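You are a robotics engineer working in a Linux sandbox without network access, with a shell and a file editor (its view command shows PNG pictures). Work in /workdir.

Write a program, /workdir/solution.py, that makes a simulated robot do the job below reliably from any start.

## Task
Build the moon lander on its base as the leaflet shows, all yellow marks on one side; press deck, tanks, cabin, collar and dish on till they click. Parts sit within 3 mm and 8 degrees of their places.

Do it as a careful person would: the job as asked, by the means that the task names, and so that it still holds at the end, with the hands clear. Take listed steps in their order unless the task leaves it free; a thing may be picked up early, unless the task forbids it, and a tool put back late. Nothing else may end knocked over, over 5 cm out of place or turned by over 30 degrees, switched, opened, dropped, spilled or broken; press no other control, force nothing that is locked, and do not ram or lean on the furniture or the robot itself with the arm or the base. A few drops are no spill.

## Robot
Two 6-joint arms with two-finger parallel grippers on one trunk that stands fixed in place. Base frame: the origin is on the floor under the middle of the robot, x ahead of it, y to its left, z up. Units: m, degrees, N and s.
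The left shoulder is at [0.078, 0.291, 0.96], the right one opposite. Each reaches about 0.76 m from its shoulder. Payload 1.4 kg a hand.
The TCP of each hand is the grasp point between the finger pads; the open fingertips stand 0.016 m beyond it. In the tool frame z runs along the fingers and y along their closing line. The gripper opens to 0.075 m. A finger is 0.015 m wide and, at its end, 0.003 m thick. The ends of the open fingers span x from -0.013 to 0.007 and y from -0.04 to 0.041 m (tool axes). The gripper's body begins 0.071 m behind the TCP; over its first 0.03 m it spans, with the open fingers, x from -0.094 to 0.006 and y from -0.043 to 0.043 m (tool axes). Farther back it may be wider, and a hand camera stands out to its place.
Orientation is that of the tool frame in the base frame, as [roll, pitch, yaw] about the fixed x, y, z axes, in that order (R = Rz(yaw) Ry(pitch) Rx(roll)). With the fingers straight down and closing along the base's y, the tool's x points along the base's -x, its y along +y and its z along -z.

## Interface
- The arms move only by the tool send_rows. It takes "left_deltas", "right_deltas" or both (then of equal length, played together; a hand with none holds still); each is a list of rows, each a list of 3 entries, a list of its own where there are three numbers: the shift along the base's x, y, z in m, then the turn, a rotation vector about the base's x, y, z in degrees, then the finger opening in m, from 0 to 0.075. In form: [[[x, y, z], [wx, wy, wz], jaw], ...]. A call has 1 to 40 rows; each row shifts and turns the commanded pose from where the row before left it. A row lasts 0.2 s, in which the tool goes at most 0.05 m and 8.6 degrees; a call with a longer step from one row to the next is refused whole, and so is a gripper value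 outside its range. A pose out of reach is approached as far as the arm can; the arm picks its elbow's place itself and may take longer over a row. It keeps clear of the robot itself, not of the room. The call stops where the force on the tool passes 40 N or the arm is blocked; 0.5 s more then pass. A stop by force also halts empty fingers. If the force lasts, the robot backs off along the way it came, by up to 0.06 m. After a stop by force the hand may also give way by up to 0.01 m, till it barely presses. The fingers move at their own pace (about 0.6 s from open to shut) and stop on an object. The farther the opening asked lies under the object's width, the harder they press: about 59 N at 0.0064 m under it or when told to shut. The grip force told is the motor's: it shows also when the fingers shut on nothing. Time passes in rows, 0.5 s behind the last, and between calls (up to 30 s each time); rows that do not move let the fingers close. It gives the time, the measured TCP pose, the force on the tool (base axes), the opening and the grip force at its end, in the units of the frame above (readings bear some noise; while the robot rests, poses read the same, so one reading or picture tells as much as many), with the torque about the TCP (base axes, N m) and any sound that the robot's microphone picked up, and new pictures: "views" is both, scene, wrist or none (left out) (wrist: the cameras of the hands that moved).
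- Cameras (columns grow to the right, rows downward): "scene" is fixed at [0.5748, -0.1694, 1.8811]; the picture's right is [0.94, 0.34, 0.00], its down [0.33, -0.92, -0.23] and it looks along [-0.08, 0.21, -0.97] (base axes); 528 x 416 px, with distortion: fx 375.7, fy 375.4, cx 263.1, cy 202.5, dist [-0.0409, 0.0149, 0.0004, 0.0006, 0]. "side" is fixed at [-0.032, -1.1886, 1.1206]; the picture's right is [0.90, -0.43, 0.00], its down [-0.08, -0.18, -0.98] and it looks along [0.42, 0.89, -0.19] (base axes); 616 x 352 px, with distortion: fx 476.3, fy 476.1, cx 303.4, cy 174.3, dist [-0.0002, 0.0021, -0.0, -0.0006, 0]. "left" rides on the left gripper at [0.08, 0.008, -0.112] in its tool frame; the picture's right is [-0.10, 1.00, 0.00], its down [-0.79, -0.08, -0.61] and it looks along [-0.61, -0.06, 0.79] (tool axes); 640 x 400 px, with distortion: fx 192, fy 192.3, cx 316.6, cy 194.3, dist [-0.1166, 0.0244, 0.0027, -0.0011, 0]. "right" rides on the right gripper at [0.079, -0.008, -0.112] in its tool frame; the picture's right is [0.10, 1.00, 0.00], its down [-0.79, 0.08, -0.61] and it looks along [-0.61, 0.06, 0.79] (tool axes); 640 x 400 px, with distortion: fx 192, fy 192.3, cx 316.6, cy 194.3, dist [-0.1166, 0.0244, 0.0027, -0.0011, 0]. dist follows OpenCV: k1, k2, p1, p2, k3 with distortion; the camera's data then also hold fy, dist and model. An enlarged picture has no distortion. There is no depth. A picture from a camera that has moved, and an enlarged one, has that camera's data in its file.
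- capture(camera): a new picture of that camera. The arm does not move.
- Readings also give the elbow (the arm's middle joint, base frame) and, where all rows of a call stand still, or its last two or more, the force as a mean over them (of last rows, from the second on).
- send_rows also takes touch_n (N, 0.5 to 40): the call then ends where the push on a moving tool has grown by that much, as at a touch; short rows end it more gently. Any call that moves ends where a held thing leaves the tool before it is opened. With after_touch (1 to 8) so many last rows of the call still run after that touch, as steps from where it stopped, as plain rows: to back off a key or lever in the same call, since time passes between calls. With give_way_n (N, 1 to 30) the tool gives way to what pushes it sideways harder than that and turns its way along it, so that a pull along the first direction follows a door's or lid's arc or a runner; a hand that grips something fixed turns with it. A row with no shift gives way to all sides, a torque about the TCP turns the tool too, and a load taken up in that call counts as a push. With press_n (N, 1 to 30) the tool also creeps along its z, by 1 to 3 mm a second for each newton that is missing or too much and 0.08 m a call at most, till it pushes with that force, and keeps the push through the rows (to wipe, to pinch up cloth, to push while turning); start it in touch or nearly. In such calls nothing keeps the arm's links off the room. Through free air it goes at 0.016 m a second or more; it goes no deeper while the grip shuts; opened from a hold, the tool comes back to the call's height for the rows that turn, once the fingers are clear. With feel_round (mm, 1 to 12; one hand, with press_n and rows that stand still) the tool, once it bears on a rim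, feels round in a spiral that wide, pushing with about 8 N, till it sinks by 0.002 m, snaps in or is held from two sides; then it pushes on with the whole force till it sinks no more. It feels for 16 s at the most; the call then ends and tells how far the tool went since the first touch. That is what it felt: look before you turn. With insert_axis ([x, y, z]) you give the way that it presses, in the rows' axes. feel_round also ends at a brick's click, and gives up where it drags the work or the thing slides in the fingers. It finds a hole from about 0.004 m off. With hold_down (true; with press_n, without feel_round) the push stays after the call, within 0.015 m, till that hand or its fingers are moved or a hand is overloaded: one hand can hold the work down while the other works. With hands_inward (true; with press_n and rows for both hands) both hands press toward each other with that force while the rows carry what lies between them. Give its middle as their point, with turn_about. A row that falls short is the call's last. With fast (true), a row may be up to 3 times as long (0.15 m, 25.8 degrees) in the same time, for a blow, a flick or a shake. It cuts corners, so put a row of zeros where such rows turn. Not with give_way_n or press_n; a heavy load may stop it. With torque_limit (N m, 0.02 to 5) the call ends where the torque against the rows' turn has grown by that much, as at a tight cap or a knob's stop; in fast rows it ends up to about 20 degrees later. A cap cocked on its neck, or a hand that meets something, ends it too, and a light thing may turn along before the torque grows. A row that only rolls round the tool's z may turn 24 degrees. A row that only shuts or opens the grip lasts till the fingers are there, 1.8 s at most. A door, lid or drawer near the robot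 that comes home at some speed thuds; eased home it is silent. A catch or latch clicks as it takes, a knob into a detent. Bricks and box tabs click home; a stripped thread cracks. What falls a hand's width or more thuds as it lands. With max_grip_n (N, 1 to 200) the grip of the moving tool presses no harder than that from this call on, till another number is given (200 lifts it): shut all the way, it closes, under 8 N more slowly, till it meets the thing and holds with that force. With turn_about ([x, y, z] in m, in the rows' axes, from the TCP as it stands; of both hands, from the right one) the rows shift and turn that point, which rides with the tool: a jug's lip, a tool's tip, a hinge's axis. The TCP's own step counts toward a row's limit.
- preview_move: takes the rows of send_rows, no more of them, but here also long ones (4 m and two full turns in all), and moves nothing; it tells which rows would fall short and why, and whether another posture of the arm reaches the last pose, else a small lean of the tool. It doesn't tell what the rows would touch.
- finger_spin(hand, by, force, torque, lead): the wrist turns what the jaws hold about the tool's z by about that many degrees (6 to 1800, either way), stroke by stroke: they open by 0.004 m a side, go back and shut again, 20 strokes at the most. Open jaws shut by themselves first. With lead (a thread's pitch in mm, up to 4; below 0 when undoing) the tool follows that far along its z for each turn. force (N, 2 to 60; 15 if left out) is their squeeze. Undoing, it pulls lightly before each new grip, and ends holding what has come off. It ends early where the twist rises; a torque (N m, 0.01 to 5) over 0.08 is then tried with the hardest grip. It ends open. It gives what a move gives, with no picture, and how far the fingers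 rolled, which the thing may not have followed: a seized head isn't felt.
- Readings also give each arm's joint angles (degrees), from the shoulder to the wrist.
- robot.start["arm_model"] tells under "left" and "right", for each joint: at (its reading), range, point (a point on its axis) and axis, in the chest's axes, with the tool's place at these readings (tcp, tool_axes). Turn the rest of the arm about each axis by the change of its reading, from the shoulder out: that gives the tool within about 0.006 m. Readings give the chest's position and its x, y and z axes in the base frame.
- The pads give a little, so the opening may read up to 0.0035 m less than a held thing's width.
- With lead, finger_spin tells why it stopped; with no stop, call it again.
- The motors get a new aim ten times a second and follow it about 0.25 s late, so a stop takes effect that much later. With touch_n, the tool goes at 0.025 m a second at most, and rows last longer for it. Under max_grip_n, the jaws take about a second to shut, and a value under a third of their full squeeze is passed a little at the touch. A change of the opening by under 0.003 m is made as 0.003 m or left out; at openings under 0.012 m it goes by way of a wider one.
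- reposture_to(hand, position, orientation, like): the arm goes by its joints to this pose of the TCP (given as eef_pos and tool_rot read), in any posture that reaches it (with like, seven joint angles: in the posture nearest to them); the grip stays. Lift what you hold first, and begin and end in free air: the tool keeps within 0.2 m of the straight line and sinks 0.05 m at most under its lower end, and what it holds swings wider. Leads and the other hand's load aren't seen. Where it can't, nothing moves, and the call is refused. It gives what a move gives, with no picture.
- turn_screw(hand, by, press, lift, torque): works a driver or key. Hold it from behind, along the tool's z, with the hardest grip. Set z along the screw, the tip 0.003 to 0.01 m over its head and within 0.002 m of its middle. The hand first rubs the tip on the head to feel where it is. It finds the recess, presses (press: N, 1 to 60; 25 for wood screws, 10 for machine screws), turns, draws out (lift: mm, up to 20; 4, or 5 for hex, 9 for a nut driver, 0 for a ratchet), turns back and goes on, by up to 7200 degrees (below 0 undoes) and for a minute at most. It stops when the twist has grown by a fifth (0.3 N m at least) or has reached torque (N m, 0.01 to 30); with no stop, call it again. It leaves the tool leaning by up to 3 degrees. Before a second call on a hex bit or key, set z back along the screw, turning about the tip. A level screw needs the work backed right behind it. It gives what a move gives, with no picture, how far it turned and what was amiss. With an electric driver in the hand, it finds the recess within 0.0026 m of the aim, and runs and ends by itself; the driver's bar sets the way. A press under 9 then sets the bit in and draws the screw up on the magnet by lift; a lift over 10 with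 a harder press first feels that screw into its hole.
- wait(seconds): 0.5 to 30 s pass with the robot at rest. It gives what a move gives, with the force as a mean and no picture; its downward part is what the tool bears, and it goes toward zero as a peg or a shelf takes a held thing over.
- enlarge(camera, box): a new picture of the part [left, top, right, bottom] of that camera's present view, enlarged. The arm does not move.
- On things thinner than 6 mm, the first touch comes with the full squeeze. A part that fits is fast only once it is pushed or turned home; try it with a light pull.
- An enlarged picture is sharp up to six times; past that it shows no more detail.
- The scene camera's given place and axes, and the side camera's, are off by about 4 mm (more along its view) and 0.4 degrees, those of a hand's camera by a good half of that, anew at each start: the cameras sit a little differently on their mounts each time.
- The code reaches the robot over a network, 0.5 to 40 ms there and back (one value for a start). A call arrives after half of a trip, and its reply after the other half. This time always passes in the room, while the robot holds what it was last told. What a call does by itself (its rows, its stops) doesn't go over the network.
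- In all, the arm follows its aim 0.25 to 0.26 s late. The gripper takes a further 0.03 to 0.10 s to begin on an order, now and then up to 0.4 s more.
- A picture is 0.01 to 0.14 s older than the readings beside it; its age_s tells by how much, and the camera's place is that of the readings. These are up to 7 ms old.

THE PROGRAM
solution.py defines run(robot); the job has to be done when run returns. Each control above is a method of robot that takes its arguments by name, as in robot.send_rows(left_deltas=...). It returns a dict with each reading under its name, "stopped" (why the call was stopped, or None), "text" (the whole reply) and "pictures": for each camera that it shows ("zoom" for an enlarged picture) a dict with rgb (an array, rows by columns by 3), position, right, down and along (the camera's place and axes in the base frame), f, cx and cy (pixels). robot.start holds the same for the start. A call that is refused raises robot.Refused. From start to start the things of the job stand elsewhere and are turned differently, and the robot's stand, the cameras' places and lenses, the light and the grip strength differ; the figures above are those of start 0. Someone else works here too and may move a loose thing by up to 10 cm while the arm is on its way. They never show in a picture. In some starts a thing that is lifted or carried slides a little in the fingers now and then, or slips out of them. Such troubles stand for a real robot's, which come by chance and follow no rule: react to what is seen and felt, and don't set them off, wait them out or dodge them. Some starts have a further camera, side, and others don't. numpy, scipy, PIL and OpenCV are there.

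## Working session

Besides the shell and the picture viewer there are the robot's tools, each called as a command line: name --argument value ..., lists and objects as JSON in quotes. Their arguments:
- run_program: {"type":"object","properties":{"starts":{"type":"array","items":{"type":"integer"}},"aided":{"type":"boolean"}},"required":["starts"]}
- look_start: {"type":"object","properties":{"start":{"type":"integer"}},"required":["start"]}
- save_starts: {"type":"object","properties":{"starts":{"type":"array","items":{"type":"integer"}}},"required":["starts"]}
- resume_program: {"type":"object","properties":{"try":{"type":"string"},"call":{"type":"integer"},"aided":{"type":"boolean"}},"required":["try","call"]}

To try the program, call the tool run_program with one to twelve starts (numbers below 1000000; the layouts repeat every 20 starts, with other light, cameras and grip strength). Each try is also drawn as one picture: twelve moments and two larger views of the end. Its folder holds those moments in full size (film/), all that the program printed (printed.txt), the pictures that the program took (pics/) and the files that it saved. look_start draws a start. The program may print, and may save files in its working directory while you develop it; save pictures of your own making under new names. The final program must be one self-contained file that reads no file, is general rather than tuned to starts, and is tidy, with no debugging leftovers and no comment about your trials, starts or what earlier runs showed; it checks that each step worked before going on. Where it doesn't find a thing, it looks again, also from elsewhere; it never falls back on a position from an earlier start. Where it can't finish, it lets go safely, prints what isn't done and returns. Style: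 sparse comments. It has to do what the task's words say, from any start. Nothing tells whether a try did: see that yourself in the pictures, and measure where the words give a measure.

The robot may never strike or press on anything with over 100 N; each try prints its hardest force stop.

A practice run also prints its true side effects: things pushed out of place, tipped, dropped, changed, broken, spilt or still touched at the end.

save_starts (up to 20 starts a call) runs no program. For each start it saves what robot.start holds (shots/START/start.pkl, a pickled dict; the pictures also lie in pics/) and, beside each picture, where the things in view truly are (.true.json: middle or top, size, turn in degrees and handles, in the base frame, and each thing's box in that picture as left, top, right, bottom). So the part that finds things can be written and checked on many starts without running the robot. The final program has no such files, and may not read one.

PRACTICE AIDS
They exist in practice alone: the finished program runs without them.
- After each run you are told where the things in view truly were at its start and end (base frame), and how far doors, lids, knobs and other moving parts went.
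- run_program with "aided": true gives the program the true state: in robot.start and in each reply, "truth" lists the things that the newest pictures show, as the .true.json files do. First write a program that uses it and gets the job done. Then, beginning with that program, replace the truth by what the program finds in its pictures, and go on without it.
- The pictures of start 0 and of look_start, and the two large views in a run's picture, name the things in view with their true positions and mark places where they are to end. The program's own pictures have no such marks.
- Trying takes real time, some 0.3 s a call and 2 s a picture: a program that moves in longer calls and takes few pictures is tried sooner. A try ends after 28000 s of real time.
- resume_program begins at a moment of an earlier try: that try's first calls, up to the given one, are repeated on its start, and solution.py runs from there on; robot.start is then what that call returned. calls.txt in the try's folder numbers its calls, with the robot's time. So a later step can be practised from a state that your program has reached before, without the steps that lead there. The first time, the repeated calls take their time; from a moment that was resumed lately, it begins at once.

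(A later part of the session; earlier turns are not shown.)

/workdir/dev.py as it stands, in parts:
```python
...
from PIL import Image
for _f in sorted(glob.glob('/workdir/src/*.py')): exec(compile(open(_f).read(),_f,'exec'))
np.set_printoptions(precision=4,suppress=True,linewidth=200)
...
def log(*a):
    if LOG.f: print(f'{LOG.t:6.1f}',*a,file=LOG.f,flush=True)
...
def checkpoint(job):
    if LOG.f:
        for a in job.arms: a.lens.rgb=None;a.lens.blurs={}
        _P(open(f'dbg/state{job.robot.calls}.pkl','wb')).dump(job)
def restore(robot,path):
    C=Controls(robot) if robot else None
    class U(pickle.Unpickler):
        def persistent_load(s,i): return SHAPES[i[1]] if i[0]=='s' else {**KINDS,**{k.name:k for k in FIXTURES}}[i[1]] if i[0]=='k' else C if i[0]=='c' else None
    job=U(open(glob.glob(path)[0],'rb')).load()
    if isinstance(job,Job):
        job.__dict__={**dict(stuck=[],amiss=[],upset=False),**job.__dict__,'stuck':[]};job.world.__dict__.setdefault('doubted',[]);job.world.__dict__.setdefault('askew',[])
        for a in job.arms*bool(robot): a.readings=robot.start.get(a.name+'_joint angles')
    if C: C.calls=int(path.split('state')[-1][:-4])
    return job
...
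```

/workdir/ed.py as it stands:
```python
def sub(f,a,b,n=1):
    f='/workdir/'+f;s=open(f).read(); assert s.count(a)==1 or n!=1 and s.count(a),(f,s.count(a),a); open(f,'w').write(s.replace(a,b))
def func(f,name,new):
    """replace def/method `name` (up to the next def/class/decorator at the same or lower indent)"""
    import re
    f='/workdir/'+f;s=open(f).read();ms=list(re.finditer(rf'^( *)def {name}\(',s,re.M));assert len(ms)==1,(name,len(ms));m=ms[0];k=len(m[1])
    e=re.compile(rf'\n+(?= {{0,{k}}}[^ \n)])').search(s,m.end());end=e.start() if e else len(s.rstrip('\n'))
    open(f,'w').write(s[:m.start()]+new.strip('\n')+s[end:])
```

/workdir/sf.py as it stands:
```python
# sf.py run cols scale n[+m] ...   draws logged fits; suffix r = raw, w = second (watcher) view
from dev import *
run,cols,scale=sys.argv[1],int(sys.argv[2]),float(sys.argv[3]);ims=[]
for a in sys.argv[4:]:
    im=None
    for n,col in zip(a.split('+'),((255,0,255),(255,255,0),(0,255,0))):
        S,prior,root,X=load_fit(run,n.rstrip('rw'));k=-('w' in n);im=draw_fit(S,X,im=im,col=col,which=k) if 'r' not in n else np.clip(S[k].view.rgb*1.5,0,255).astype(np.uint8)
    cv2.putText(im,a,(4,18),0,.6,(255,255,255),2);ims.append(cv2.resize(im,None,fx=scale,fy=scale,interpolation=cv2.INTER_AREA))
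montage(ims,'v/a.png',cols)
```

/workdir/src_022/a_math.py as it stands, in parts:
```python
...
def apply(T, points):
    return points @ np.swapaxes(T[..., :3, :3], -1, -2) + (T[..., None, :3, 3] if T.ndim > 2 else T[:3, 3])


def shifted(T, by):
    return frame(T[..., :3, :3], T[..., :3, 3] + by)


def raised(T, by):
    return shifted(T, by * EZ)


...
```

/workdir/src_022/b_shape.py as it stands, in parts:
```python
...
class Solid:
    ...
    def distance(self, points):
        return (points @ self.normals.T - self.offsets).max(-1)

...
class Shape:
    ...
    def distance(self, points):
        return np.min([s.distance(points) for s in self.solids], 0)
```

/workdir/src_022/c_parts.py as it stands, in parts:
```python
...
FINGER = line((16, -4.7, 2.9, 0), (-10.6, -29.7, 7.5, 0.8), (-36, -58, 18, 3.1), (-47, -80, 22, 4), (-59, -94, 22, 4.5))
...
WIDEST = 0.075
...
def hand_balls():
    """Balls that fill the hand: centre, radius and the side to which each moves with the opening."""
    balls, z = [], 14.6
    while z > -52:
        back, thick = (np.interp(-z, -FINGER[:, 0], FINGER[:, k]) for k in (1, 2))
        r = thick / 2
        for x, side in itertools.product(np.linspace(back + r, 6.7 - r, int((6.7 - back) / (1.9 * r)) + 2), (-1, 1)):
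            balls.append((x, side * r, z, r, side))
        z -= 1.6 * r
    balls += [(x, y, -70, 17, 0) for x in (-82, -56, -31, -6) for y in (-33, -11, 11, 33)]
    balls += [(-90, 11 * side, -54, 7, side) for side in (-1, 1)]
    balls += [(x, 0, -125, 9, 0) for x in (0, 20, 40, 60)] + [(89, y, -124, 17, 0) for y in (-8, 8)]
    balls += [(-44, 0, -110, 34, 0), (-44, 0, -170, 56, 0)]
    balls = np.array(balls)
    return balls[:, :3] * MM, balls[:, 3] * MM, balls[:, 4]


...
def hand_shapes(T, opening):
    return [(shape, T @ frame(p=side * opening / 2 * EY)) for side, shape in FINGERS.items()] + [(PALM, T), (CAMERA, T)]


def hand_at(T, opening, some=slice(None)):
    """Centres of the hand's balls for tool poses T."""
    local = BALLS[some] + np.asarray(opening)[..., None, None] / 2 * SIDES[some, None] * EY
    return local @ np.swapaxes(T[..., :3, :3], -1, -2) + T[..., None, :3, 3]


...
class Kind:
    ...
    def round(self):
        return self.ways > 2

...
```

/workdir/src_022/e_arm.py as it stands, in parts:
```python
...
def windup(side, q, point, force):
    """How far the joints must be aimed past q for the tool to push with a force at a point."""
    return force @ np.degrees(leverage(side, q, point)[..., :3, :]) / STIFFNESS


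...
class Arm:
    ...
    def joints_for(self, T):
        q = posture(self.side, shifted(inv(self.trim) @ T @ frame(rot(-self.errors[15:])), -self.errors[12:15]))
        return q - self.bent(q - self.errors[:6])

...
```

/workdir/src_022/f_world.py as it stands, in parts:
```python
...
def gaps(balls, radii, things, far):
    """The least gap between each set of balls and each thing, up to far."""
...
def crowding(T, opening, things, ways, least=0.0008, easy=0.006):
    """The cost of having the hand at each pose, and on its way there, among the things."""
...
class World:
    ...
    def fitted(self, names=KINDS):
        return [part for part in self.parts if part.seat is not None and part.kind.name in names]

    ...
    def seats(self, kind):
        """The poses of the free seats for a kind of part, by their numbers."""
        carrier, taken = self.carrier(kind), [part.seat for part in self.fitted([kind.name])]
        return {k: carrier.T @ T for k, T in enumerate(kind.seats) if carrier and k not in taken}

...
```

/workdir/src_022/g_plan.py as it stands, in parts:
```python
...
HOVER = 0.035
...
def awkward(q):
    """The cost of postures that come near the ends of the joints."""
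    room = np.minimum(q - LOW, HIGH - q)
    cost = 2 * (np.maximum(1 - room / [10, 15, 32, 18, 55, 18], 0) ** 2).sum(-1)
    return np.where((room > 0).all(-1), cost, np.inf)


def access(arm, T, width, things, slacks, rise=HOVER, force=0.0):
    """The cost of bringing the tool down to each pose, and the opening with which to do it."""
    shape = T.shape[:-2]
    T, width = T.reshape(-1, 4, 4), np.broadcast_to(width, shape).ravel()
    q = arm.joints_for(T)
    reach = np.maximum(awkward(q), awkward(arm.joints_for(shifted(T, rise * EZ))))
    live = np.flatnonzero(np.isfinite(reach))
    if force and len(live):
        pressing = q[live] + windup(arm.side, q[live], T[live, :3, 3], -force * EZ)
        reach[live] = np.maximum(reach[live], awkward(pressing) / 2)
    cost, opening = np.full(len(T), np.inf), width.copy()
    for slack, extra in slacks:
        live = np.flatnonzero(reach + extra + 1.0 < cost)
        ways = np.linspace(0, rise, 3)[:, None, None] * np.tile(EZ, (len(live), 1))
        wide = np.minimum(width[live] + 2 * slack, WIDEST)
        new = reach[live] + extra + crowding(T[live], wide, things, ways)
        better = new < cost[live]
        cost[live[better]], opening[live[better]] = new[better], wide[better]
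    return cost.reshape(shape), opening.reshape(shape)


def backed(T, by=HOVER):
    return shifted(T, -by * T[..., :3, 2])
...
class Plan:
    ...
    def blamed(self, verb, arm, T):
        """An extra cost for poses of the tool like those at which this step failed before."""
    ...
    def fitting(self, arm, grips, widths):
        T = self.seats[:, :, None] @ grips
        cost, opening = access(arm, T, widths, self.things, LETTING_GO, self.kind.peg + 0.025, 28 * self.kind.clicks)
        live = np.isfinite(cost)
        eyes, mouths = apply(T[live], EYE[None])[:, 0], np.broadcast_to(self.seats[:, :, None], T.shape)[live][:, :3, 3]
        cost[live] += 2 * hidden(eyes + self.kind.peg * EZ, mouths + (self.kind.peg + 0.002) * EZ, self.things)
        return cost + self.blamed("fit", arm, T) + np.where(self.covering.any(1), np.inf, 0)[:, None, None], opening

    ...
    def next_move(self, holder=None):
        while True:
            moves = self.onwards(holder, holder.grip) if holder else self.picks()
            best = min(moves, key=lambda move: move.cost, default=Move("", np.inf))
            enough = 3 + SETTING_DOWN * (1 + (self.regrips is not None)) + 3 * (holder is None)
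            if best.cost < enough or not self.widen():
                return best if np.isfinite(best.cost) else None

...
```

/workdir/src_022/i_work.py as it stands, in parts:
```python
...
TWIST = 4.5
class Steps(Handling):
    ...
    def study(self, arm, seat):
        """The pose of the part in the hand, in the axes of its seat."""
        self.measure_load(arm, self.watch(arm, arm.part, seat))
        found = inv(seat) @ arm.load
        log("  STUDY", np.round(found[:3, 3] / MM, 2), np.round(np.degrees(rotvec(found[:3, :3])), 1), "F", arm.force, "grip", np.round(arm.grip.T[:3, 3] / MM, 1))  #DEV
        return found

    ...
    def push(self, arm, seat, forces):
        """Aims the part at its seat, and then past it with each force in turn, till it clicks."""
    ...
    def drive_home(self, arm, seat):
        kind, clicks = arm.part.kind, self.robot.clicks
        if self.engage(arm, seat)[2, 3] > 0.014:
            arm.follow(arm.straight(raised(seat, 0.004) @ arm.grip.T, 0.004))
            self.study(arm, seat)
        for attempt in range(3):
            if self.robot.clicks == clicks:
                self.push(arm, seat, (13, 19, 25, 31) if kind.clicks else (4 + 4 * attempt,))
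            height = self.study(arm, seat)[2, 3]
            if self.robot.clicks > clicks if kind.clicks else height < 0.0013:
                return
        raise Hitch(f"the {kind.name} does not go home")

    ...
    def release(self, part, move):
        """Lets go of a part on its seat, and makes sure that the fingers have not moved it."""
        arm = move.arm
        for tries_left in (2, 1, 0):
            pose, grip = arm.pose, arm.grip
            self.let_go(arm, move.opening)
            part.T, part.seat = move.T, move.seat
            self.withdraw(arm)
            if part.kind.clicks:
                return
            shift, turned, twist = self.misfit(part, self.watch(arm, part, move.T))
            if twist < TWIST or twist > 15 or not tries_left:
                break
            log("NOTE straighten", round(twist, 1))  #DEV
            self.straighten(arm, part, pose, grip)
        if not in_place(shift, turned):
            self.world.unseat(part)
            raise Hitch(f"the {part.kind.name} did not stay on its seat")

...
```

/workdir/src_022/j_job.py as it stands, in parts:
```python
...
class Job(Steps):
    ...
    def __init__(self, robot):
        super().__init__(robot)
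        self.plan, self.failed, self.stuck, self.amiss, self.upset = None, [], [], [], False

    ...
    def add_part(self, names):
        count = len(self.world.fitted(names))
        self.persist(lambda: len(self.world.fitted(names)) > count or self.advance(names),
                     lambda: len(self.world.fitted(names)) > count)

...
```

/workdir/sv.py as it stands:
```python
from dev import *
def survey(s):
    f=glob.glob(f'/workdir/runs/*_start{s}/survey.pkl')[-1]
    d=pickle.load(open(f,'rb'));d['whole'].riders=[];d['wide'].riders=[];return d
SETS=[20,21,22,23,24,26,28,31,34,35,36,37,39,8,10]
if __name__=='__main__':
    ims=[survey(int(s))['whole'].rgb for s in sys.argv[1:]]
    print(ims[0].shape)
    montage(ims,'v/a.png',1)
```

```bash
cd /workdir && python al.py 024 | cut -c1-600; grep -E "STUDY|miss \[.*height|CHECK|==|HITCH|vantage" runs/024_start106/out.txt | grep -v follow | cut -c1-200 | tail -70
```

```text
## 024_start106
1050 NOTE base 0.81 [-0 0 0 0 0 -0.1]
   1050 NOTE survey 3 loose []
1078 wing pick R 3.6 |1091 fit R 3.7 z[0.6 -0 -0.8] c60 a11 s(-0.8,-0.1,-1.7) p4 =-0.53,-0.27,3.7 p8 =-0.87,-0.44,3.14 p12 =-0.96,-0.58,2.83
   1139 HITCH drive_home < fit < advance < <lambda> < persist the wing does not go home |1147 fit R 5.7 z[0.6 -0 -0.8] c117 a2 s(-1.8,0.3,0.1) p6 s(-0.3,-0.6,-6.1) p4 =-0.62,-0.13,4.2 p8 =-0.95,-0.4,3.7 p12 =-1.16,-0.63,3.21
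   1177 HITCH drive_home < fit < advance < <lambda> < persist the wing does not go home
dev.Hitch: the wing does not go home
dev.Abort
1077.8 == wing pick right 3.6 q [-13.  40. 104.  22.  51. -73.] grip [-7.  0. 20.] [ 0.6  0.  -0.8] [0. 1. 0.] call 49
1090.6 == wing fit right 3.7 q [ 19.  56.  50.  57.  53. -66.] grip [-7.  0. 19.] [ 0.6 -0.  -0.8] [0. 1. 0.] call 60
1097.9   vantage 5.6 106 [ 38.  11.  93.  35.  69. -17.]
1104.8   STUDY [ 2.81  3.8  34.78] [0.3 0.8 0.4] F [-0.9 -0.3  0.4] grip [-8.   0.1 18.7]
1104.8   miss [-6.94  2.63] height 23.6 turned 0.9
1107.4   STUDY [-4.03  0.4  13.84] [ 0.8 -0.  -0.1] F [ 1.8  0.7 -1.1] grip [-7.7  0.  18.8]
1107.4   miss [-0.73 -3.25] height 2.6 turned 0.9
1109.4   STUDY [-4.02 -0.1  13.8 ] [ 0.8 -0.2 -0.1] F [2.2 0.4 0.8] grip [-7.5  0.1 19. ]
1109.4   miss [-0.22 -3.24] height 2.6 turned 0.8
1111.3   STUDY [-1.96 -4.79 21.89] [-0.6 -0.3 -0.2] F [0.8 1.  0.2] grip [-7.9  0.  18.7]
1111.3   miss [ 3.2 -1.6] height 10.7 turned 0.7
1113.3   STUDY [-1.99  0.68 14.46] [ 0.6 -0.1  0.1] F [-2.6 -0.9 -0.5] grip [-7.7  0.1 18.9]
1113.3   miss [-1.11 -1.24] height 3.3 turned 0.6
1115.2   STUDY [ 0.47  1.02 15.56] [ 0.4 -0.2  0.4] F [ 1.1 -0.7 -0.8] grip [-7.6  0.  18.9]
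1115.2   miss [-1.63  1.15] height 4.4 turned 0.5
1117.3   STUDY [-3.   -1.19 17.95] [ 0.2 -0.  -0.1] F [ 2.2  0.8 -0.3] grip [-7.7 -0.1 18.6]
1117.3   miss [ 0.19 -2.44] height 6.8 turned 0.2
1119.3   STUDY [ 0.65  0.27 18.28] [ 0.1 -0.1  0.2] F [2.7 0.6 0.1] grip [-7.7 -0.1 18.6]
1119.3   miss [-1.32  1.18] height 7.1 turned 0.3
1121.2   STUDY [ 0.08  3.43 13.65] [ 1.  -0.1  0.5] F [5.5 1.  0.9] grip [-8.  -0.9 19.1]
1121.2   miss [-3.71  0.88] height 2.4 turned 1.2
1123.2   STUDY [-2.91 -0.35 15.03] [ 0.5 -0.  -0.2] F [-3.1 -1.7 -1.3] grip [-7.7 -0.1 18.7]
1123.2   miss [-0.18 -2.2 ] height 3.8 turned 0.5
1125.3   STUDY [-0.68  0.69 15.  ] [ 0.5 -0.1  0.1] F [-0.7 -0.4 -0.6] grip [-7.7 -0.1 18.8]
1125.3   miss [-1.21  0.03] height 3.8 turned 0.5
1127.9   STUDY [-0.71  0.34  9.47] [ 0.9 -0.   0.2] F [2.2 1.4 1. ] grip [-7.3 -0.1 18.9]
1131.0   STUDY [-0.53 -0.27  3.7 ] [1.4 0.1 0.2] F [-6.  -1.2  3. ] grip [-7.   0.2 19.3]
1134.7   STUDY [-0.87 -0.44  3.14] [1.7 0.2 0.1] F [-6.9 -2.3  1.3] grip [-6.7  0.4 19.5]
1138.8   STUDY [-0.96 -0.58  2.83] [1.8 0.2 0.2] F [-2.4 -1.2  6.2] grip [-6.6  0.6 19.6]
1138.8 HITCH drive_home < fit < advance < <lambda> < persist the wing does not go home
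1147.0 == wing fit right 5.7 q [ 19.  56.  49.  58.  52. -67.] grip [-7. -0. 19.] [ 0.6 -0.  -0.8] [0. 1. 0.] call 117
1149.8   vantage 5.6 104 [ 37.  10.  95.  35.  68. -17.]
1156.7   STUDY [-0.01  0.95 33.47] [0.4 0.1 0. ] F [0.6 0.6 0.4] grip [-8.2 -0.  18.7]
1156.7   miss [-3.96 -0.1 ] height 22.3 turned 0.4
1159.3   STUDY [-1.27 -1.11 18.83] [ 0.1 -0.  -0.1] F [1.7 0.6 0.8] grip [-8.  -0.  18.7]
1159.3   miss [-0.02 -0.75] height 7.6 turned 0.1
1162.2   STUDY [-1.83  0.23 11.32] [1.  0.1 0. ] F [-0.4 -0.2  1.5] grip [-7.7 -0.1 18.8]
1165.7   STUDY [-0.14  0.66  5.09] [ 2.4 -0.4  0.1] F [-6.6 -3.2  3.5] grip [-8.5 -0.2 24.7]
1168.9   STUDY [-0.62 -0.13  4.2 ] [ 2.5 -0.3  0.1] F [-5.9 -2.3  2.9] grip [-6.7  0.6 19.4]
1172.6   STUDY [-0.95 -0.4   3.7 ] [ 3.  -0.2  0. ] F [-4.6 -0.6  3.1] grip [-6.7  0.9 19.7]
1176.7   STUDY [-1.16 -0.63  3.21] [ 3.2 -0.1 -0.1] F [-1.  -0.2  5.4] grip [-6.5  1.1 19.9]
1176.7 HITCH drive_home < fit < advance < <lambda> < persist the wing does not go home
```

```bash
cd /workdir && cat > g1.py <<'EOF'
from dev import *
job=restore(None,'/workdir/runs/024_start106/dbg/state60.pkl');arm=job.holder;w=job.world
seat=list(w.seats(KINDS['wing']).values())[0];cab=w.fitted(['cabin'])[0]
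for dz in (0,.003,.005):
    T=raised(seat,dz)@arm.grip.T
    g=gaps(hand_at(T,.0178),RADII,[cab],.02)
    out=[]
    for sh,U in hand_shapes(T,.0178):
        P=apply(U,sh.points);d=cab.shape.distance(apply(inv(cab.T),P));k=d.argmin()
        d2=sh.distance(apply(inv(U)@cab.T,cab.shape.points))
        out.append((round(d[k]/MM,1),round(d2.min()/MM,1),np.round(apply(inv(T),P[k])/MM),np.round(apply(inv(cab.T),P[k])/MM)))
    print(dz,g/MM,out[:3])
print(len(BALLS));print(np.c_[BALLS/MM,RADII/MM][SIDES==1].round(1))
EOF
python g1.py; python sf.py 024 2 1 $(grep -B3 "1176.7   STUDY" runs/024_start106/out.txt | grep -o "fit#[0-9]*" | tail -1 | cut -c5-) $(grep -B3 "1176.7   STUDY" runs/024_start106/out.txt | grep -o "fit#[0-9]*" | tail -1 | cut -c5-)w
```

```text
0 [-0.6554] [(np.float64(-2.7), np.float64(-2.0), array([  7.,  -9., -24.]), array([ 9., 13., 37.])), (np.float64(-2.2), np.float64(-1.6), array([  7.,   9., -24.]), array([-9., 13., 37.])), (np.float64(14.2), np.float64(14.6), array([  8.,  -2., -56.]), array([ 2., -9., 61.]))]
0.003 [0.9309] [(np.float64(-1.0), np.float64(-0.7), array([  7.,  -9., -22.]), array([ 9., 14., 39.])), (np.float64(-0.5), np.float64(-0.4), array([  7.,   9., -22.]), array([-9., 15., 39.])), (np.float64(17.2), np.float64(16.9), array([  8.,  -2., -56.]), array([ 2., -9., 64.]))]
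0.005 [2.0232] [(np.float64(0.1), np.float64(0.1), array([  7.,  -9., -21.]), array([ 9., 15., 40.])), (np.float64(0.6), np.float64(0.5), array([  7.,   9., -21.]), array([-9., 15., 40.])), (np.float64(19.2), np.float64(18.4), array([  8.,  -7., -56.]), array([ 7., -9., 66.]))]
158
[[ -4.4   1.6  14.6   1.6]
 [ -2.5   1.6  14.6   1.6]
 [ -0.6   1.6  14.6   1.6]
 [  1.3   1.6  14.6   1.6]
 [  3.2   1.6  14.6   1.6]
 [  5.1   1.6  14.6   1.6]
 [ -6.6   1.8  12.1   1.8]
 [ -4.3   1.8  12.1   1.8]
 [ -2.    1.8  12.1   1.8]
 [  0.3   1.8  12.1   1.8]
 [  2.6   1.8  12.1   1.8]
 [  4.9   1.8  12.1   1.8]
 [ -9.    2.    9.2   2. ]
 [ -6.3   2.    9.2   2. ]
 [ -3.6   2.    9.2   2. ]
 [ -0.8   2.    9.2   2. ]
 [  1.9   2.    9.2   2. ]
 [  4.7   2.    9.2   2. ]
 [-11.8   2.3   6.    2.3]
 [ -8.6   2.3   6.    2.3]
 [ -5.3   2.3   6.    2.3]
 [ -2.1   2.3   6.    2.3]
 [  1.1   2.3   6.    2.3]
 [  4.4   2.3   6.    2.3]
 [-15.    2.6   2.3   2.6]
 [-11.2   2.6   2.3   2.6]
 [ -7.4   2.6   2.3   2.6]
 [ -3.6   2.6   2.3   2.6]
 [  0.3   2.6   2.3   2.6]
 [  4.1   2.6   2.3   2.6]
 [-18.6   3.   -2.    3. ]
 [-14.1   3.   -2.    3. ]
 [ -9.7   3.   -2.    3. ]
 [ -5.2   3.   -2.    3. ]
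 [ -0.8   3.   -2.    3. ]
 [  3.7   3.   -2.    3. ]
 [-22.7   3.4  -6.8   3.4]
 [-18.4   3.4  -6.8   3.4]
 [-14.    3.4  -6.8   3.4]
 [ -9.7   3.4  -6.8   3.4]
 [ -5.4   3.4  -6.8   3.4]
 [ -1.    3.4  -6.8   3.4]
 [  3.3   3.4  -6.8   3.4]
 [-27.4   4.1 -12.2   4.1]
 [-21.4   4.1 -12.2   4.1]
 [-15.4   4.1 -12.2   4.1]
 [ -9.4   4.1 -12.2   4.1]
 [ -3.4   4.1 -12.2   4.1]
 [  2.6   4.1 -12.2   4.1]
 [-33.4   5.4 -18.8   5.4]
 [-26.4   5.4 -18.8   5.4]
 [-19.5   5.4 -18.8   5.4]
 [-12.6   5.4 -18.8   5.4]
 [ -5.7   5.4 -18.8   5.4]
 [  1.3   5.4 -18.8   5.4]
 [-41.3   7.2 -27.5   7.2]
 [-33.1   7.2 -27.5   7.2]
 [-25.    7.2 -27.5   7.2]
 [-16.8   7.2 -27.5   7.2]
 [ -8.7   7.2 -27.5   7.2]
 [ -0.5   7.2 -27.5   7.2]
 [-54.6   9.6 -39.1   9.6]
 [-41.6   9.6 -39.1   9.6]
 [-28.7   9.6 -39.1   9.6]
 [-15.8   9.6 -39.1   9.6]
 [ -2.9   9.6 -39.1   9.6]
 [-90.   11.  -54.    7. ]]
```

View /workdir/v/a.png

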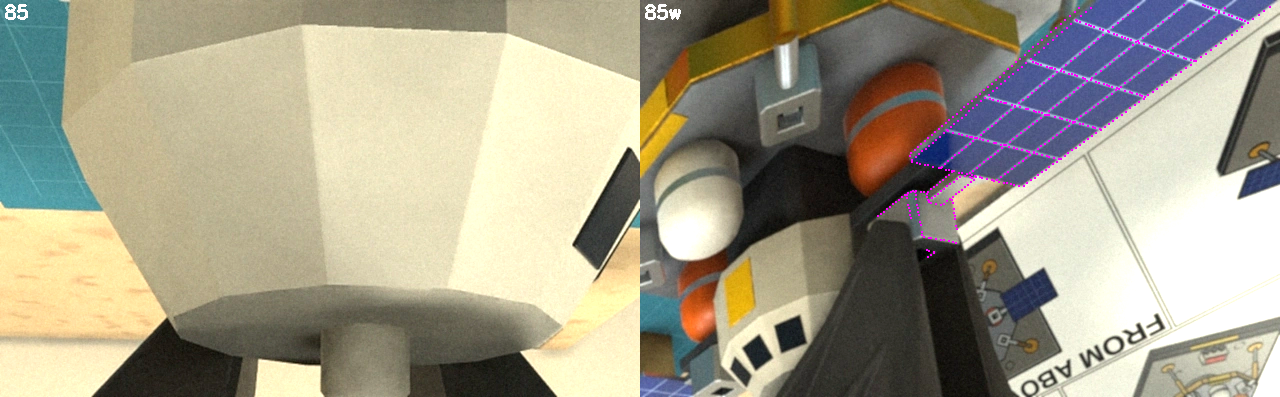

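```bash
cd /workdir && (python p3.py "range(20,40)" > /tmp/p3_old.txt 2>&1 &) ; sleep 8; cat > /tmp/e.py <<'EOF'
import sys;sys.path.insert(0,'/workdir')
from ed import *
sub('src/c_parts.py','''        z -= 1.6 * r
''','''        z -= 1.6 * r
    for z, side in itertools.product(range(-8, -50, -5), (-1, 1)):
        thick = np.interp(-z, -FINGER[:, 0], FINGER[:, 2])
        balls += [(4.9, side * y, z, 2, side) for y in (1.8, thick - 1.8)]
''')
func('src/g_plan.py','access','''
def access(arm, T, width, things, slacks, rise=HOVER, force=0.0):
    """The cost of bringing the tool down to each pose and shutting it there, and the opening with which to do it."""
    shape = T.shape[:-2]
    T, width = T.reshape(-1, 4, 4), np.broadcast_to(width, shape).ravel()
    q = arm.joints_for(T)
    reach = np.maximum(awkward(q), awkward(arm.joints_for(shifted(T, rise * EZ))))
    live = np.flatnonzero(np.isfinite(reach))
    if force and len(live):
        pressing = q[live] + windup(arm.side, q[live], T[live, :3, 3], -force * EZ)
        reach[live] = np.maximum(reach[live], awkward(pressing) / 2)
    ways = np.linspace(0, rise, 3)[:, None, None] * np.tile(EZ, (len(T), 1))
    shut, cost, opening = np.zeros(len(T)), np.full(len(T), np.inf), width.copy()
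    shut[live] = crowding(T[live], width[live], things, ways[:1, live])
    for slack, extra in slacks:
        live = np.flatnonzero(reach + extra + np.maximum(shut, 1.0) < cost)
        wide = np.minimum(width[live] + 2 * slack, WIDEST)
        new = reach[live] + extra + np.maximum(shut[live], crowding(T[live], wide, things, ways[:, live]))
        better = new < cost[live]
        cost[live[better]], opening[live[better]] = new[better], wide[better]
    return cost.reshape(shape), opening.reshape(shape)
''')
sub('src/g_plan.py','''        return cost + self.blamed("fit", arm, T) + np.where(self.covering.any(1), np.inf, 0)[:, None, None], opening''',
'''        cost[self.covering.any(1)] = np.inf
        return cost + self.blamed("fit", arm, T) + self.blamed("hold", arm, grips), opening''')
func('src/j_job.py','advance','''
    def blame(self, verb, arm, T):
        self.failed.append((verb, arm, T))
        self.plan = None

    def advance(self, names):
        """Makes the next move. Later plans shun a move that fails, and a grip that keeps leading to detours."""
        checkpoint(self)  #DEV
        holder, move = self.holder, self.next_move(names)
        part, self.moves = self.plan.part, self.moves + 1
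        log("==", part.kind.name, move.verb, move.arm.name, round(move.cost, 1), "q", np.round(move.arm.joints_for(move.T @ move.grip.T)), "grip", np.round(move.grip.T[:3, 3] / MM), np.round(move.grip.T[:3, 2], 1), np.round(move.grip.T[:3, 1], 1), "call", self.robot.calls)  #DEV
        if holder and move.verb != "fit" and self.moves > 5:
            self.blame("hold", holder, holder.grip.T)
        try:
            getattr(self, move.verb.replace(" ", "_"))(part, move)
        except (Hitch, ValueError):
            self.blame(move.verb, move.arm, move.T @ move.grip.T)
            raise
''')
sub('src/j_job.py','''        count = len(self.world.fitted(names))
''','''        count, self.failed, self.moves = len(self.world.fitted(names)), [], 0
''')
sub('src/j_job.py','''        self.plan, self.failed, self.stuck, self.amiss, self.upset = None, [], [], [], False''',
'''        self.plan, self.failed, self.stuck, self.amiss = None, [], [], []
        self.moves, self.upset = 0, False''')
sub('dev.py','dict(stuck=[],','dict(moves=0,stuck=[],')
sub('src/i_work.py','''        for attempt in range(3):
            if self.robot.clicks == clicks:
                self.push(arm, seat, (13, 19, 25, 31) if kind.clicks else (4 + 4 * attempt,))
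            height = self.study(arm, seat)[2, 3]
            if self.robot.clicks > clicks if kind.clicks else height < 0.0013:
''','''        for force, drop in ((4, 0.0013), (8, 0.0013), (12, min(kind.peg / 2, 0.005))):
            if self.robot.clicks == clicks:
                self.push(arm, seat, (13, 19, 25, 31) if kind.clicks else (force,))
            height = self.study(arm, seat)[2, 3]
            if self.robot.clicks > clicks if kind.clicks else height < drop:
''')
sub('src/i_work.py','''            if twist < TWIST or twist > 15 or not tries_left:''','''            if twist < TWIST and shift < 0.002 or twist > 15 or shift > 0.006 or not tries_left:''')
EOF
python /tmp/e.py; python p3.py "range(20,40)" > /tmp/p3_new.txt 2>&1 & sleep 570; paste -d'\n' /tmp/p3_old.txt /tmp/p3_new.txt
```

```text
20 [0.54 0.1 ] le91:pR7-sR-pR-fR0/50 le91:pR9-sR-pL-fL0/50 or0:pL<cabin>4-sL-pL*-hR-fR0/40(8s)
20 [0.54 0.1 ] le91:pR7-sR-pR-fR0/50 le91:pR9-sR-pL-fL0/50 or0:pL<cabin>4-sL-pL*-hR-fR0/40(9s) wi0:pL4-fL4/35
21 [ 0.5  -0.04] le92:pR9-sR-pR-fR0/50 le91:pR8-sR-pL-fL0/50 wi0:pR4-sR-pL-fL0/35
21 [ 0.5  -0.04] le92:pR9-sR-pR-fR0/50 le91:pR8-sR-pL-fL0/50 wi0:pR5-sR-pL-fL0/35
22 [0.6  0.04] le91:pR7-sR-pR-fR0/50 le92:pR8-sR-pL-fL0/50
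22 [0.6  0.04] le91:pR8-sR-pR-fR0/50 le92:pR8-sR-pL-fL0/50 wh0:pL4-fL3/45
23 [ 0.6  -0.01] le91:pR8-sR-pR-fR0/50 le92:pR14-sR-pR-hL-fL3/50 ca11:pL5-sL-pL-fL0/45
23 [ 0.6  -0.01] le91:pR8-sR-pR-fR0/50 le92:pR*13-hL-fL3/50 wh0:pR5-fR4/50 ca11:pL5-sL-pL-fL0/45
24 [0.6 0.1] le93:pR7-sR-pR-fR0/50 le93:pR7-sR-pL-fL0/50 or92:pL8-sL-pR-fR0/50
24 [0.6 0.1] le93:pR7-sR-pR-fR0/50 le93:pR7-sR-pL-fL0/50 or92:pL8-sL-pR-fR0/50
25 [ 0.61 -0.06] le90:pR9-sR-pR-fR0/50 le91:pR10-sR-pL-fL0/50 le98:pR17-sR-pL-hR-fR0/40 or0:pL5-sL-pR-fR0/40 wh0:pL8-sL-pR-fR2/45 ca0:pL4-sL-pR-fR0/40
25 [ 0.61 -0.06] le90:pR9-sR-pR-fR0/50 le91:pR10-sR-pL-fL0/50 le98:pR17-sR-pL-hR-fR0/40 or0:pL5-sL-pR-fR0/40 wh0:pL8-sL-pR-fR3/45 ca0:pL4-sL-pR-fR0/40
26 [ 0.54 -0.1 ] le91:pR13-sR-pL-hR-fR0/23 le91:pR8-sR-pL-fL0/50 wh93:pL*9-hR-fR0/23
26 [ 0.54 -0.1 ] le91:pR13-sR-pL-hR-fR0/23 le91:pR8-sR-pL-fL0/50 le92:pR11-hL-fL3/50 wh93:pL*9-hR-fR0/23 wi0:pR4-fR4/35
Traceback (most recent call last):
Traceback (most recent call last):
  File "/workdir/p3.py", line 36, in <module>
  File "/workdir/p3.py", line 36, in <module>
    for s in eval(sys.argv[1]): sim(s,sys.argv[2:])
  File "/workdir/p3.py", line 16, in sim
  File "/workdir/p3.py", line 16, in sim
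    job=make_job(s);w=job.world;out=[]
  File "/workdir/p3.py", line 14, in make_job
  File "/workdir/p3.py", line 14, in make_job
    r=R_();r.start=pickle.load(open(f'shots/{s%20}/start.pkl','rb'));job=Job(r);job.world=found_world(s);return job
  File "/workdir/p3.py", line 10, in found_world
  File "/workdir/p3.py", line 10, in found_world
    M=survey(s)['mat'];w2=World(Thing(MAT,M),Thing(BASE,M@frame(p=[.03,0,0])),Thing(RACK,M@frame(p=[.115,-.27,0])))
  File "/workdir/sv.py", line 3, in survey
  File "/workdir/sv.py", line 3, in survey
    f=glob.glob(f'/workdir/runs/*_start{s}/survey.pkl')[-1]
IndexError: list index out of range
IndexError: list index out of range
```

```bash
cd /workdir && sed -i "s#glob.glob('/workdir/src/\*.py')#glob.glob('/workdir/'+os.environ.get('SRC','src')+'/*.py')#" dev.py && head -5 dev.py && L="[47,28,29,50,51,32,53,54,55,76,37,78,59,46,64,43,62]" && (SRC=src_022 python p3.py $L > /tmp/p3_old.txt 2>&1 & python p3.py $L > /tmp/p3_new.txt 2>&1; wait); paste -d'\n' /tmp/p3_old.txt /tmp/p3_new.txt
```

```text
import glob,pickle,sys,time,os,json
for _k in('OMP_NUM_THREADS','OPENBLAS_NUM_THREADS'): os.environ[_k]='1'
from PIL import Image
for _f in sorted(glob.glob('/workdir/'+os.environ.get('SRC','src')+'/*.py')): exec(compile(open(_f).read(),_f,'exec'))
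np.set_printoptions(precision=4,suppress=True,linewidth=200)
47 [ 0.6 -0. ] le92:pR13-sR-pR-hL-fL0/45 ca0:pL4-sL-pR-fR0/40
47 [ 0.6 -0. ] le92:pR10-hL-fL3/50 le92:pR13-sR-pR-hL-fL0/45 wh93:pL14-hR-fR4/50 ca0:pL4-sL-pR-fR0/40
28 [ 0.45 -0.  ] 
28 [ 0.45 -0.  ] le92:pR13-sR-pL-hR-fR0/23
29 [ 0.54 -0.05] le92:pR11-sR-pR-fR0/50 le91:pR8-sR-pL-fL0/50 ca0:pL4-sL-pR-fR0/29 wi0:pR4-fR4/40
29 [ 0.54 -0.05] le92:pR11-sR-pR-fR0/50 le91:pR8-sR-pL-fL0/50 wh0:pL5-fL3/45 ca0:pL4-sL-pR-fR0/29 wi0:pR5-sR-pL-fL1/50
50 [0.55 0.  ] le91:pR8-sR-pR-fR0/50 le91:pR8-sR-pL-fL0/50 wi0:pR5-sR-pR-fR0/45
50 [0.55 0.  ] le91:pR8-sR-pR-fR0/50 le91:pR8-sR-pL-fL0/50 wi0:pR5-sR-pR-fR1/45
51 [0.51 0.1 ] le66:pR*9-hL-fL0/23 le92:pL10-sL-pL-fL0/50 ca13:pL5-sL-pL-fL0/16
51 [0.51 0.1 ] le66:pR*9-hL-fL0/23 le92:pL10-sL-pL-fL0/50 ca13:pL5-sL-pL-fL0/16
32 [ 0.5 -0.1] le91:pR9-sR-pL-fL0/50 ca0:pL4-sL-pR-fR0/16 wi0:pR5-sR-pL-fL0/45
32 [ 0.5 -0.1] le91:pR9-sR-pL-fL0/50 wh0:pL5-fL4/50 ca0:pL4-sL-pR-fR0/16 wi0:pR5-sR-pL-fL0/45
53 [ 0.55 -0.05] le91:pR7-sR-pR-fR0/50 le92:pR8-sR-pL-fL0/50 ca0:pL4-sL-pR-fR0/29 wi0:pR5-sR-pL-fL0/50
53 [ 0.55 -0.05] le91:pR7-sR-pR-fR0/50 le92:pR8-sR-pL-fL0/50 wh0:pL5-fL3/45 ca0:pL4-sL-pR-fR0/29 wi0:pR6-sR-pL-fL1/50
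54 [0.49 0.09] le96:pR10-sR-pR-fR0/50
54 [0.49 0.09] le96:pR10-sR-pR-fR0/50
55 [ 0.46 -0.05] le78:pR8-sR-pR-fR0/50 le91:pR9-sR-pR-fR1/50 le92:pR12-sR-pL-hR-fR0/23
55 [ 0.46 -0.05] le78:pR9-sR-pR-fR0/50 le91:pR9-sR-pR-fR2/50 le92:pR12-sR-pL-hR-fR0/23
76 [ 0.6  -0.01] le92:pR8-sR-pR-fR0/50 le92:pR12-sR-pL-fL0/50 ca12:pL*8-sL-pL-fL0/40(11s)
76 [ 0.6  -0.01] le92:pR9-sR-pR-fR0/50 le92:pR13-sR-pL-fL0/50 le81:pR13-hL-fL3/50 wh0:pL5-fL4/50 ca12:pL*8-sL-pL-fL0/40(14s)
37 [ 0.46 -0.  ] le92:pL10-sL-pL-fL0/50
37 [ 0.46 -0.  ] le92:pL10-sL-pL-fL0/50
78 [ 0.6  -0.05] le0:pR14-hL-sL-pL-fL0/50 le92:pR13-sR-pL-hR-fR0/40 or0:pL6-sL-pR-fR0/45 wh0:pL8-sL-pR-fR2/45 ca0:pL4-sL-pR-fR0/35
78 [ 0.6  -0.05] le0:pR14-hL-sL-pL-fL0/50 le92:pR13-sR-pL-hR-fR0/40 or0:pL6-sL-pR-fR0/45 wh0:pL8-sL-pR-fR3/45 ca0:pL4-sL-pR-fR0/35
59 [ 0.49 -0.11] le92:pR9-sR-pL-fL0/50 or93:pL*8-hR-fR0/16
59 [ 0.49 -0.11] le92:pR9-sR-pL-fL0/50 or93:pL*8-hR-fR0/16
46 [ 0.55 -0.1 ] le91:pR13-sR-pR-hL-fL0/29 le91:pR10-sR-pL-fL0/50 wh93:pL*9-hR-fR1/23 wi0:pR4-fR3/40
46 [ 0.55 -0.1 ] le91:pR13-sR-pR-hL-fL0/29 le91:pR10-sR-pL-fL0/50 le92:pR10-hL-fL4/50 wh93:pL*9-hR-fR1/23 wi0:pR5-fR5/35
64 [0.6 0.1] or93:pL*9-hR-fR0/45 ca10:pL5-sL-pL-fL0/35
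64 [0.6 0.1] or93:pL*9-hR-fR0/45 ca10:pL5-sL-pL-fL0/35
43 [0.59 0.  ] le91:pR13-sR-pR-hL-fL2/50 ca11:pL5-sL-pL-fL0/40
43 [0.59 0.  ] le91:pR14-sR-pR-hL-fL3/50 wh0:pL5-fL4/50 ca11:pL5-sL-pL-fL0/40
62 [0.58 0.05] le91:pR7-sR-pR-fR0/50 le92:pR8-sR-pL-fL0/50
62 [0.58 0.05] le91:pR7-sR-pR-fR0/50 le92:pR8-sR-pL-fL0/50
```

```bash
cd /workdir && cat solution.py && ls && wc -l src/*
```

```text
import sys;sys.path.insert(0,'/workdir')
import dev,os
from dev import *
def run(robot):
    start_log();LOG.maxh=2
    try:
        job=adopt(robot,BUILT+[('wing',1)]);job.add_part(('wing',))
    except Exception: log(traceback.format_exc())
__pycache__
al.py
al.sh
am.py
an5.py
an6.py
ba.py
ba0.pkl
ba1.pkl
build.py
c1.py
c2.py
c3.py
c4.py
c5.py
c6.py
c7.py
c8.py
cams0.pkl
cols.pkl
cs.py
cs2.py
d1.py
d2.py
d74.py
dall.sh
dbg
dd.py
dev.py
ds.py
e1.py
e2.py
e3.py
e4.py
e5.py
e6.py
ed.py
fcal.py
fcal2.py
g1.py
k0.py
k1.py
k2.py
lf.py
lg.sh
lib0.py
lib1.py
lint.py
m1.py
m2.py
m3.py
mats.pkl
mem.py
mm.py
models_dev.py
mv.py
o1.txt
o2.txt
p1.py
p2.py
p3.py
p4.py
pics
rg.py
runs
sf.py
shots
solution.py
solution_022.py
src
src_015
src_016b
src_018
src_019
src_022
start0
sv.py
sv2.py
t1.py
t2.py
t74.py
tr.py
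v
vw.py
w1.py
wl.py
    88 src/a_math.py
   137 src/b_shape.py
   144 src/c_models.py
   227 src/c_parts.py
   306 src/d_view.py
   307 src/e_arm.py
   159 src/f_world.py
   271 src/g_plan.py
    57 src/h_find.py
   297 src/h_scan.py
   437 src/i_work.py
   220 src/j_job.py
  2650 total
```

resume_program --try "022_start106" --call 798

```text
start 106: the program ran to its end; ended at 1134 s after 103 calls; force stops 0; side effects: none; picture: runs/025_start106/film.png
truly, at the start (base frame, m): engine bell middle [0.45, 0.062, 0.766], turned 53.0 degrees; landing leg middle [0.527, -0.484, 0.758], turned -87.0 degrees; landing leg middle [0.615, -0.346, 0.783], turned -180.0 degrees; landing leg middle [0.406, -0.361, 0.758], turned 102.0 degrees; landing leg middle [0.601, -0.458, 0.758], turned 16.0 degrees; solar wing middle [0.503, -0.283, 0.756], turned 63.0 degrees; solar wing middle [0.391, -0.249, 0.756], turned 176.0 degrees; moon rover middle [0.466, -0.492, 0.758], turned -134.0 degrees; descent deck middle [0.585, 0.095, 0.774], turned -90.0 degrees; orange lander tank middle [0.417, 0.335, 0.754], turned 11.0 degrees; orange lander tank middle [0.344, 0.066, 0.752], turned -98.0 degrees; white lander tank middle [0.363, 0.247, 0.763], turned -28.0 degrees; white lander tank middle [0.332, 0.002, 0.752], turned 93.0 degrees; crew cabin middle [0.591, 0.234, 0.772], turned -33.0 degrees; docking collar middle [0.489, -0.412, 0.759], turned 174.0 degrees; dish antenna middle [0.408, -0.472, 0.761], turned 166.0 degrees
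truly, at the end (base frame, m): engine bell middle [0.55, -0.1, 0.79], turned 57.0 degrees; landing leg middle [0.603, -0.051, 0.799], turned 41.0 degrees; landing leg middle [0.499, -0.15, 0.799], turned -136.0 degrees; landing leg middle [0.601, -0.151, 0.799], turned -46.0 degrees; landing leg middle [0.5, -0.049, 0.799], turned 135.0 degrees; solar wing middle [0.551, -0.023, 0.86], turned 90.0 degrees; solar wing middle [0.55, -0.177, 0.86], turned -90.0 degrees; moon rover middle [0.473, -0.1, 0.774], turned -90.0 degrees; descent deck middle [0.551, -0.1, 0.833], turned -90.0 degrees; orange lander tank middle [0.551, -0.06, 0.833], turned -108.0 degrees; orange lander tank middle [0.55, -0.14, 0.833], turned -159.0 degrees; white lander tank middle [0.511, -0.1, 0.833], turned -86.0 degrees; white lander tank middle [0.591, -0.1, 0.833], turned 162.0 degrees; crew cabin middle [0.551, -0.1, 0.873], turned -90.0 degrees; docking collar middle [0.489, -0.412, 0.759], turned 174.0 degrees; dish antenna middle [0.408, -0.472, 0.761], turned 166.0 degrees
```

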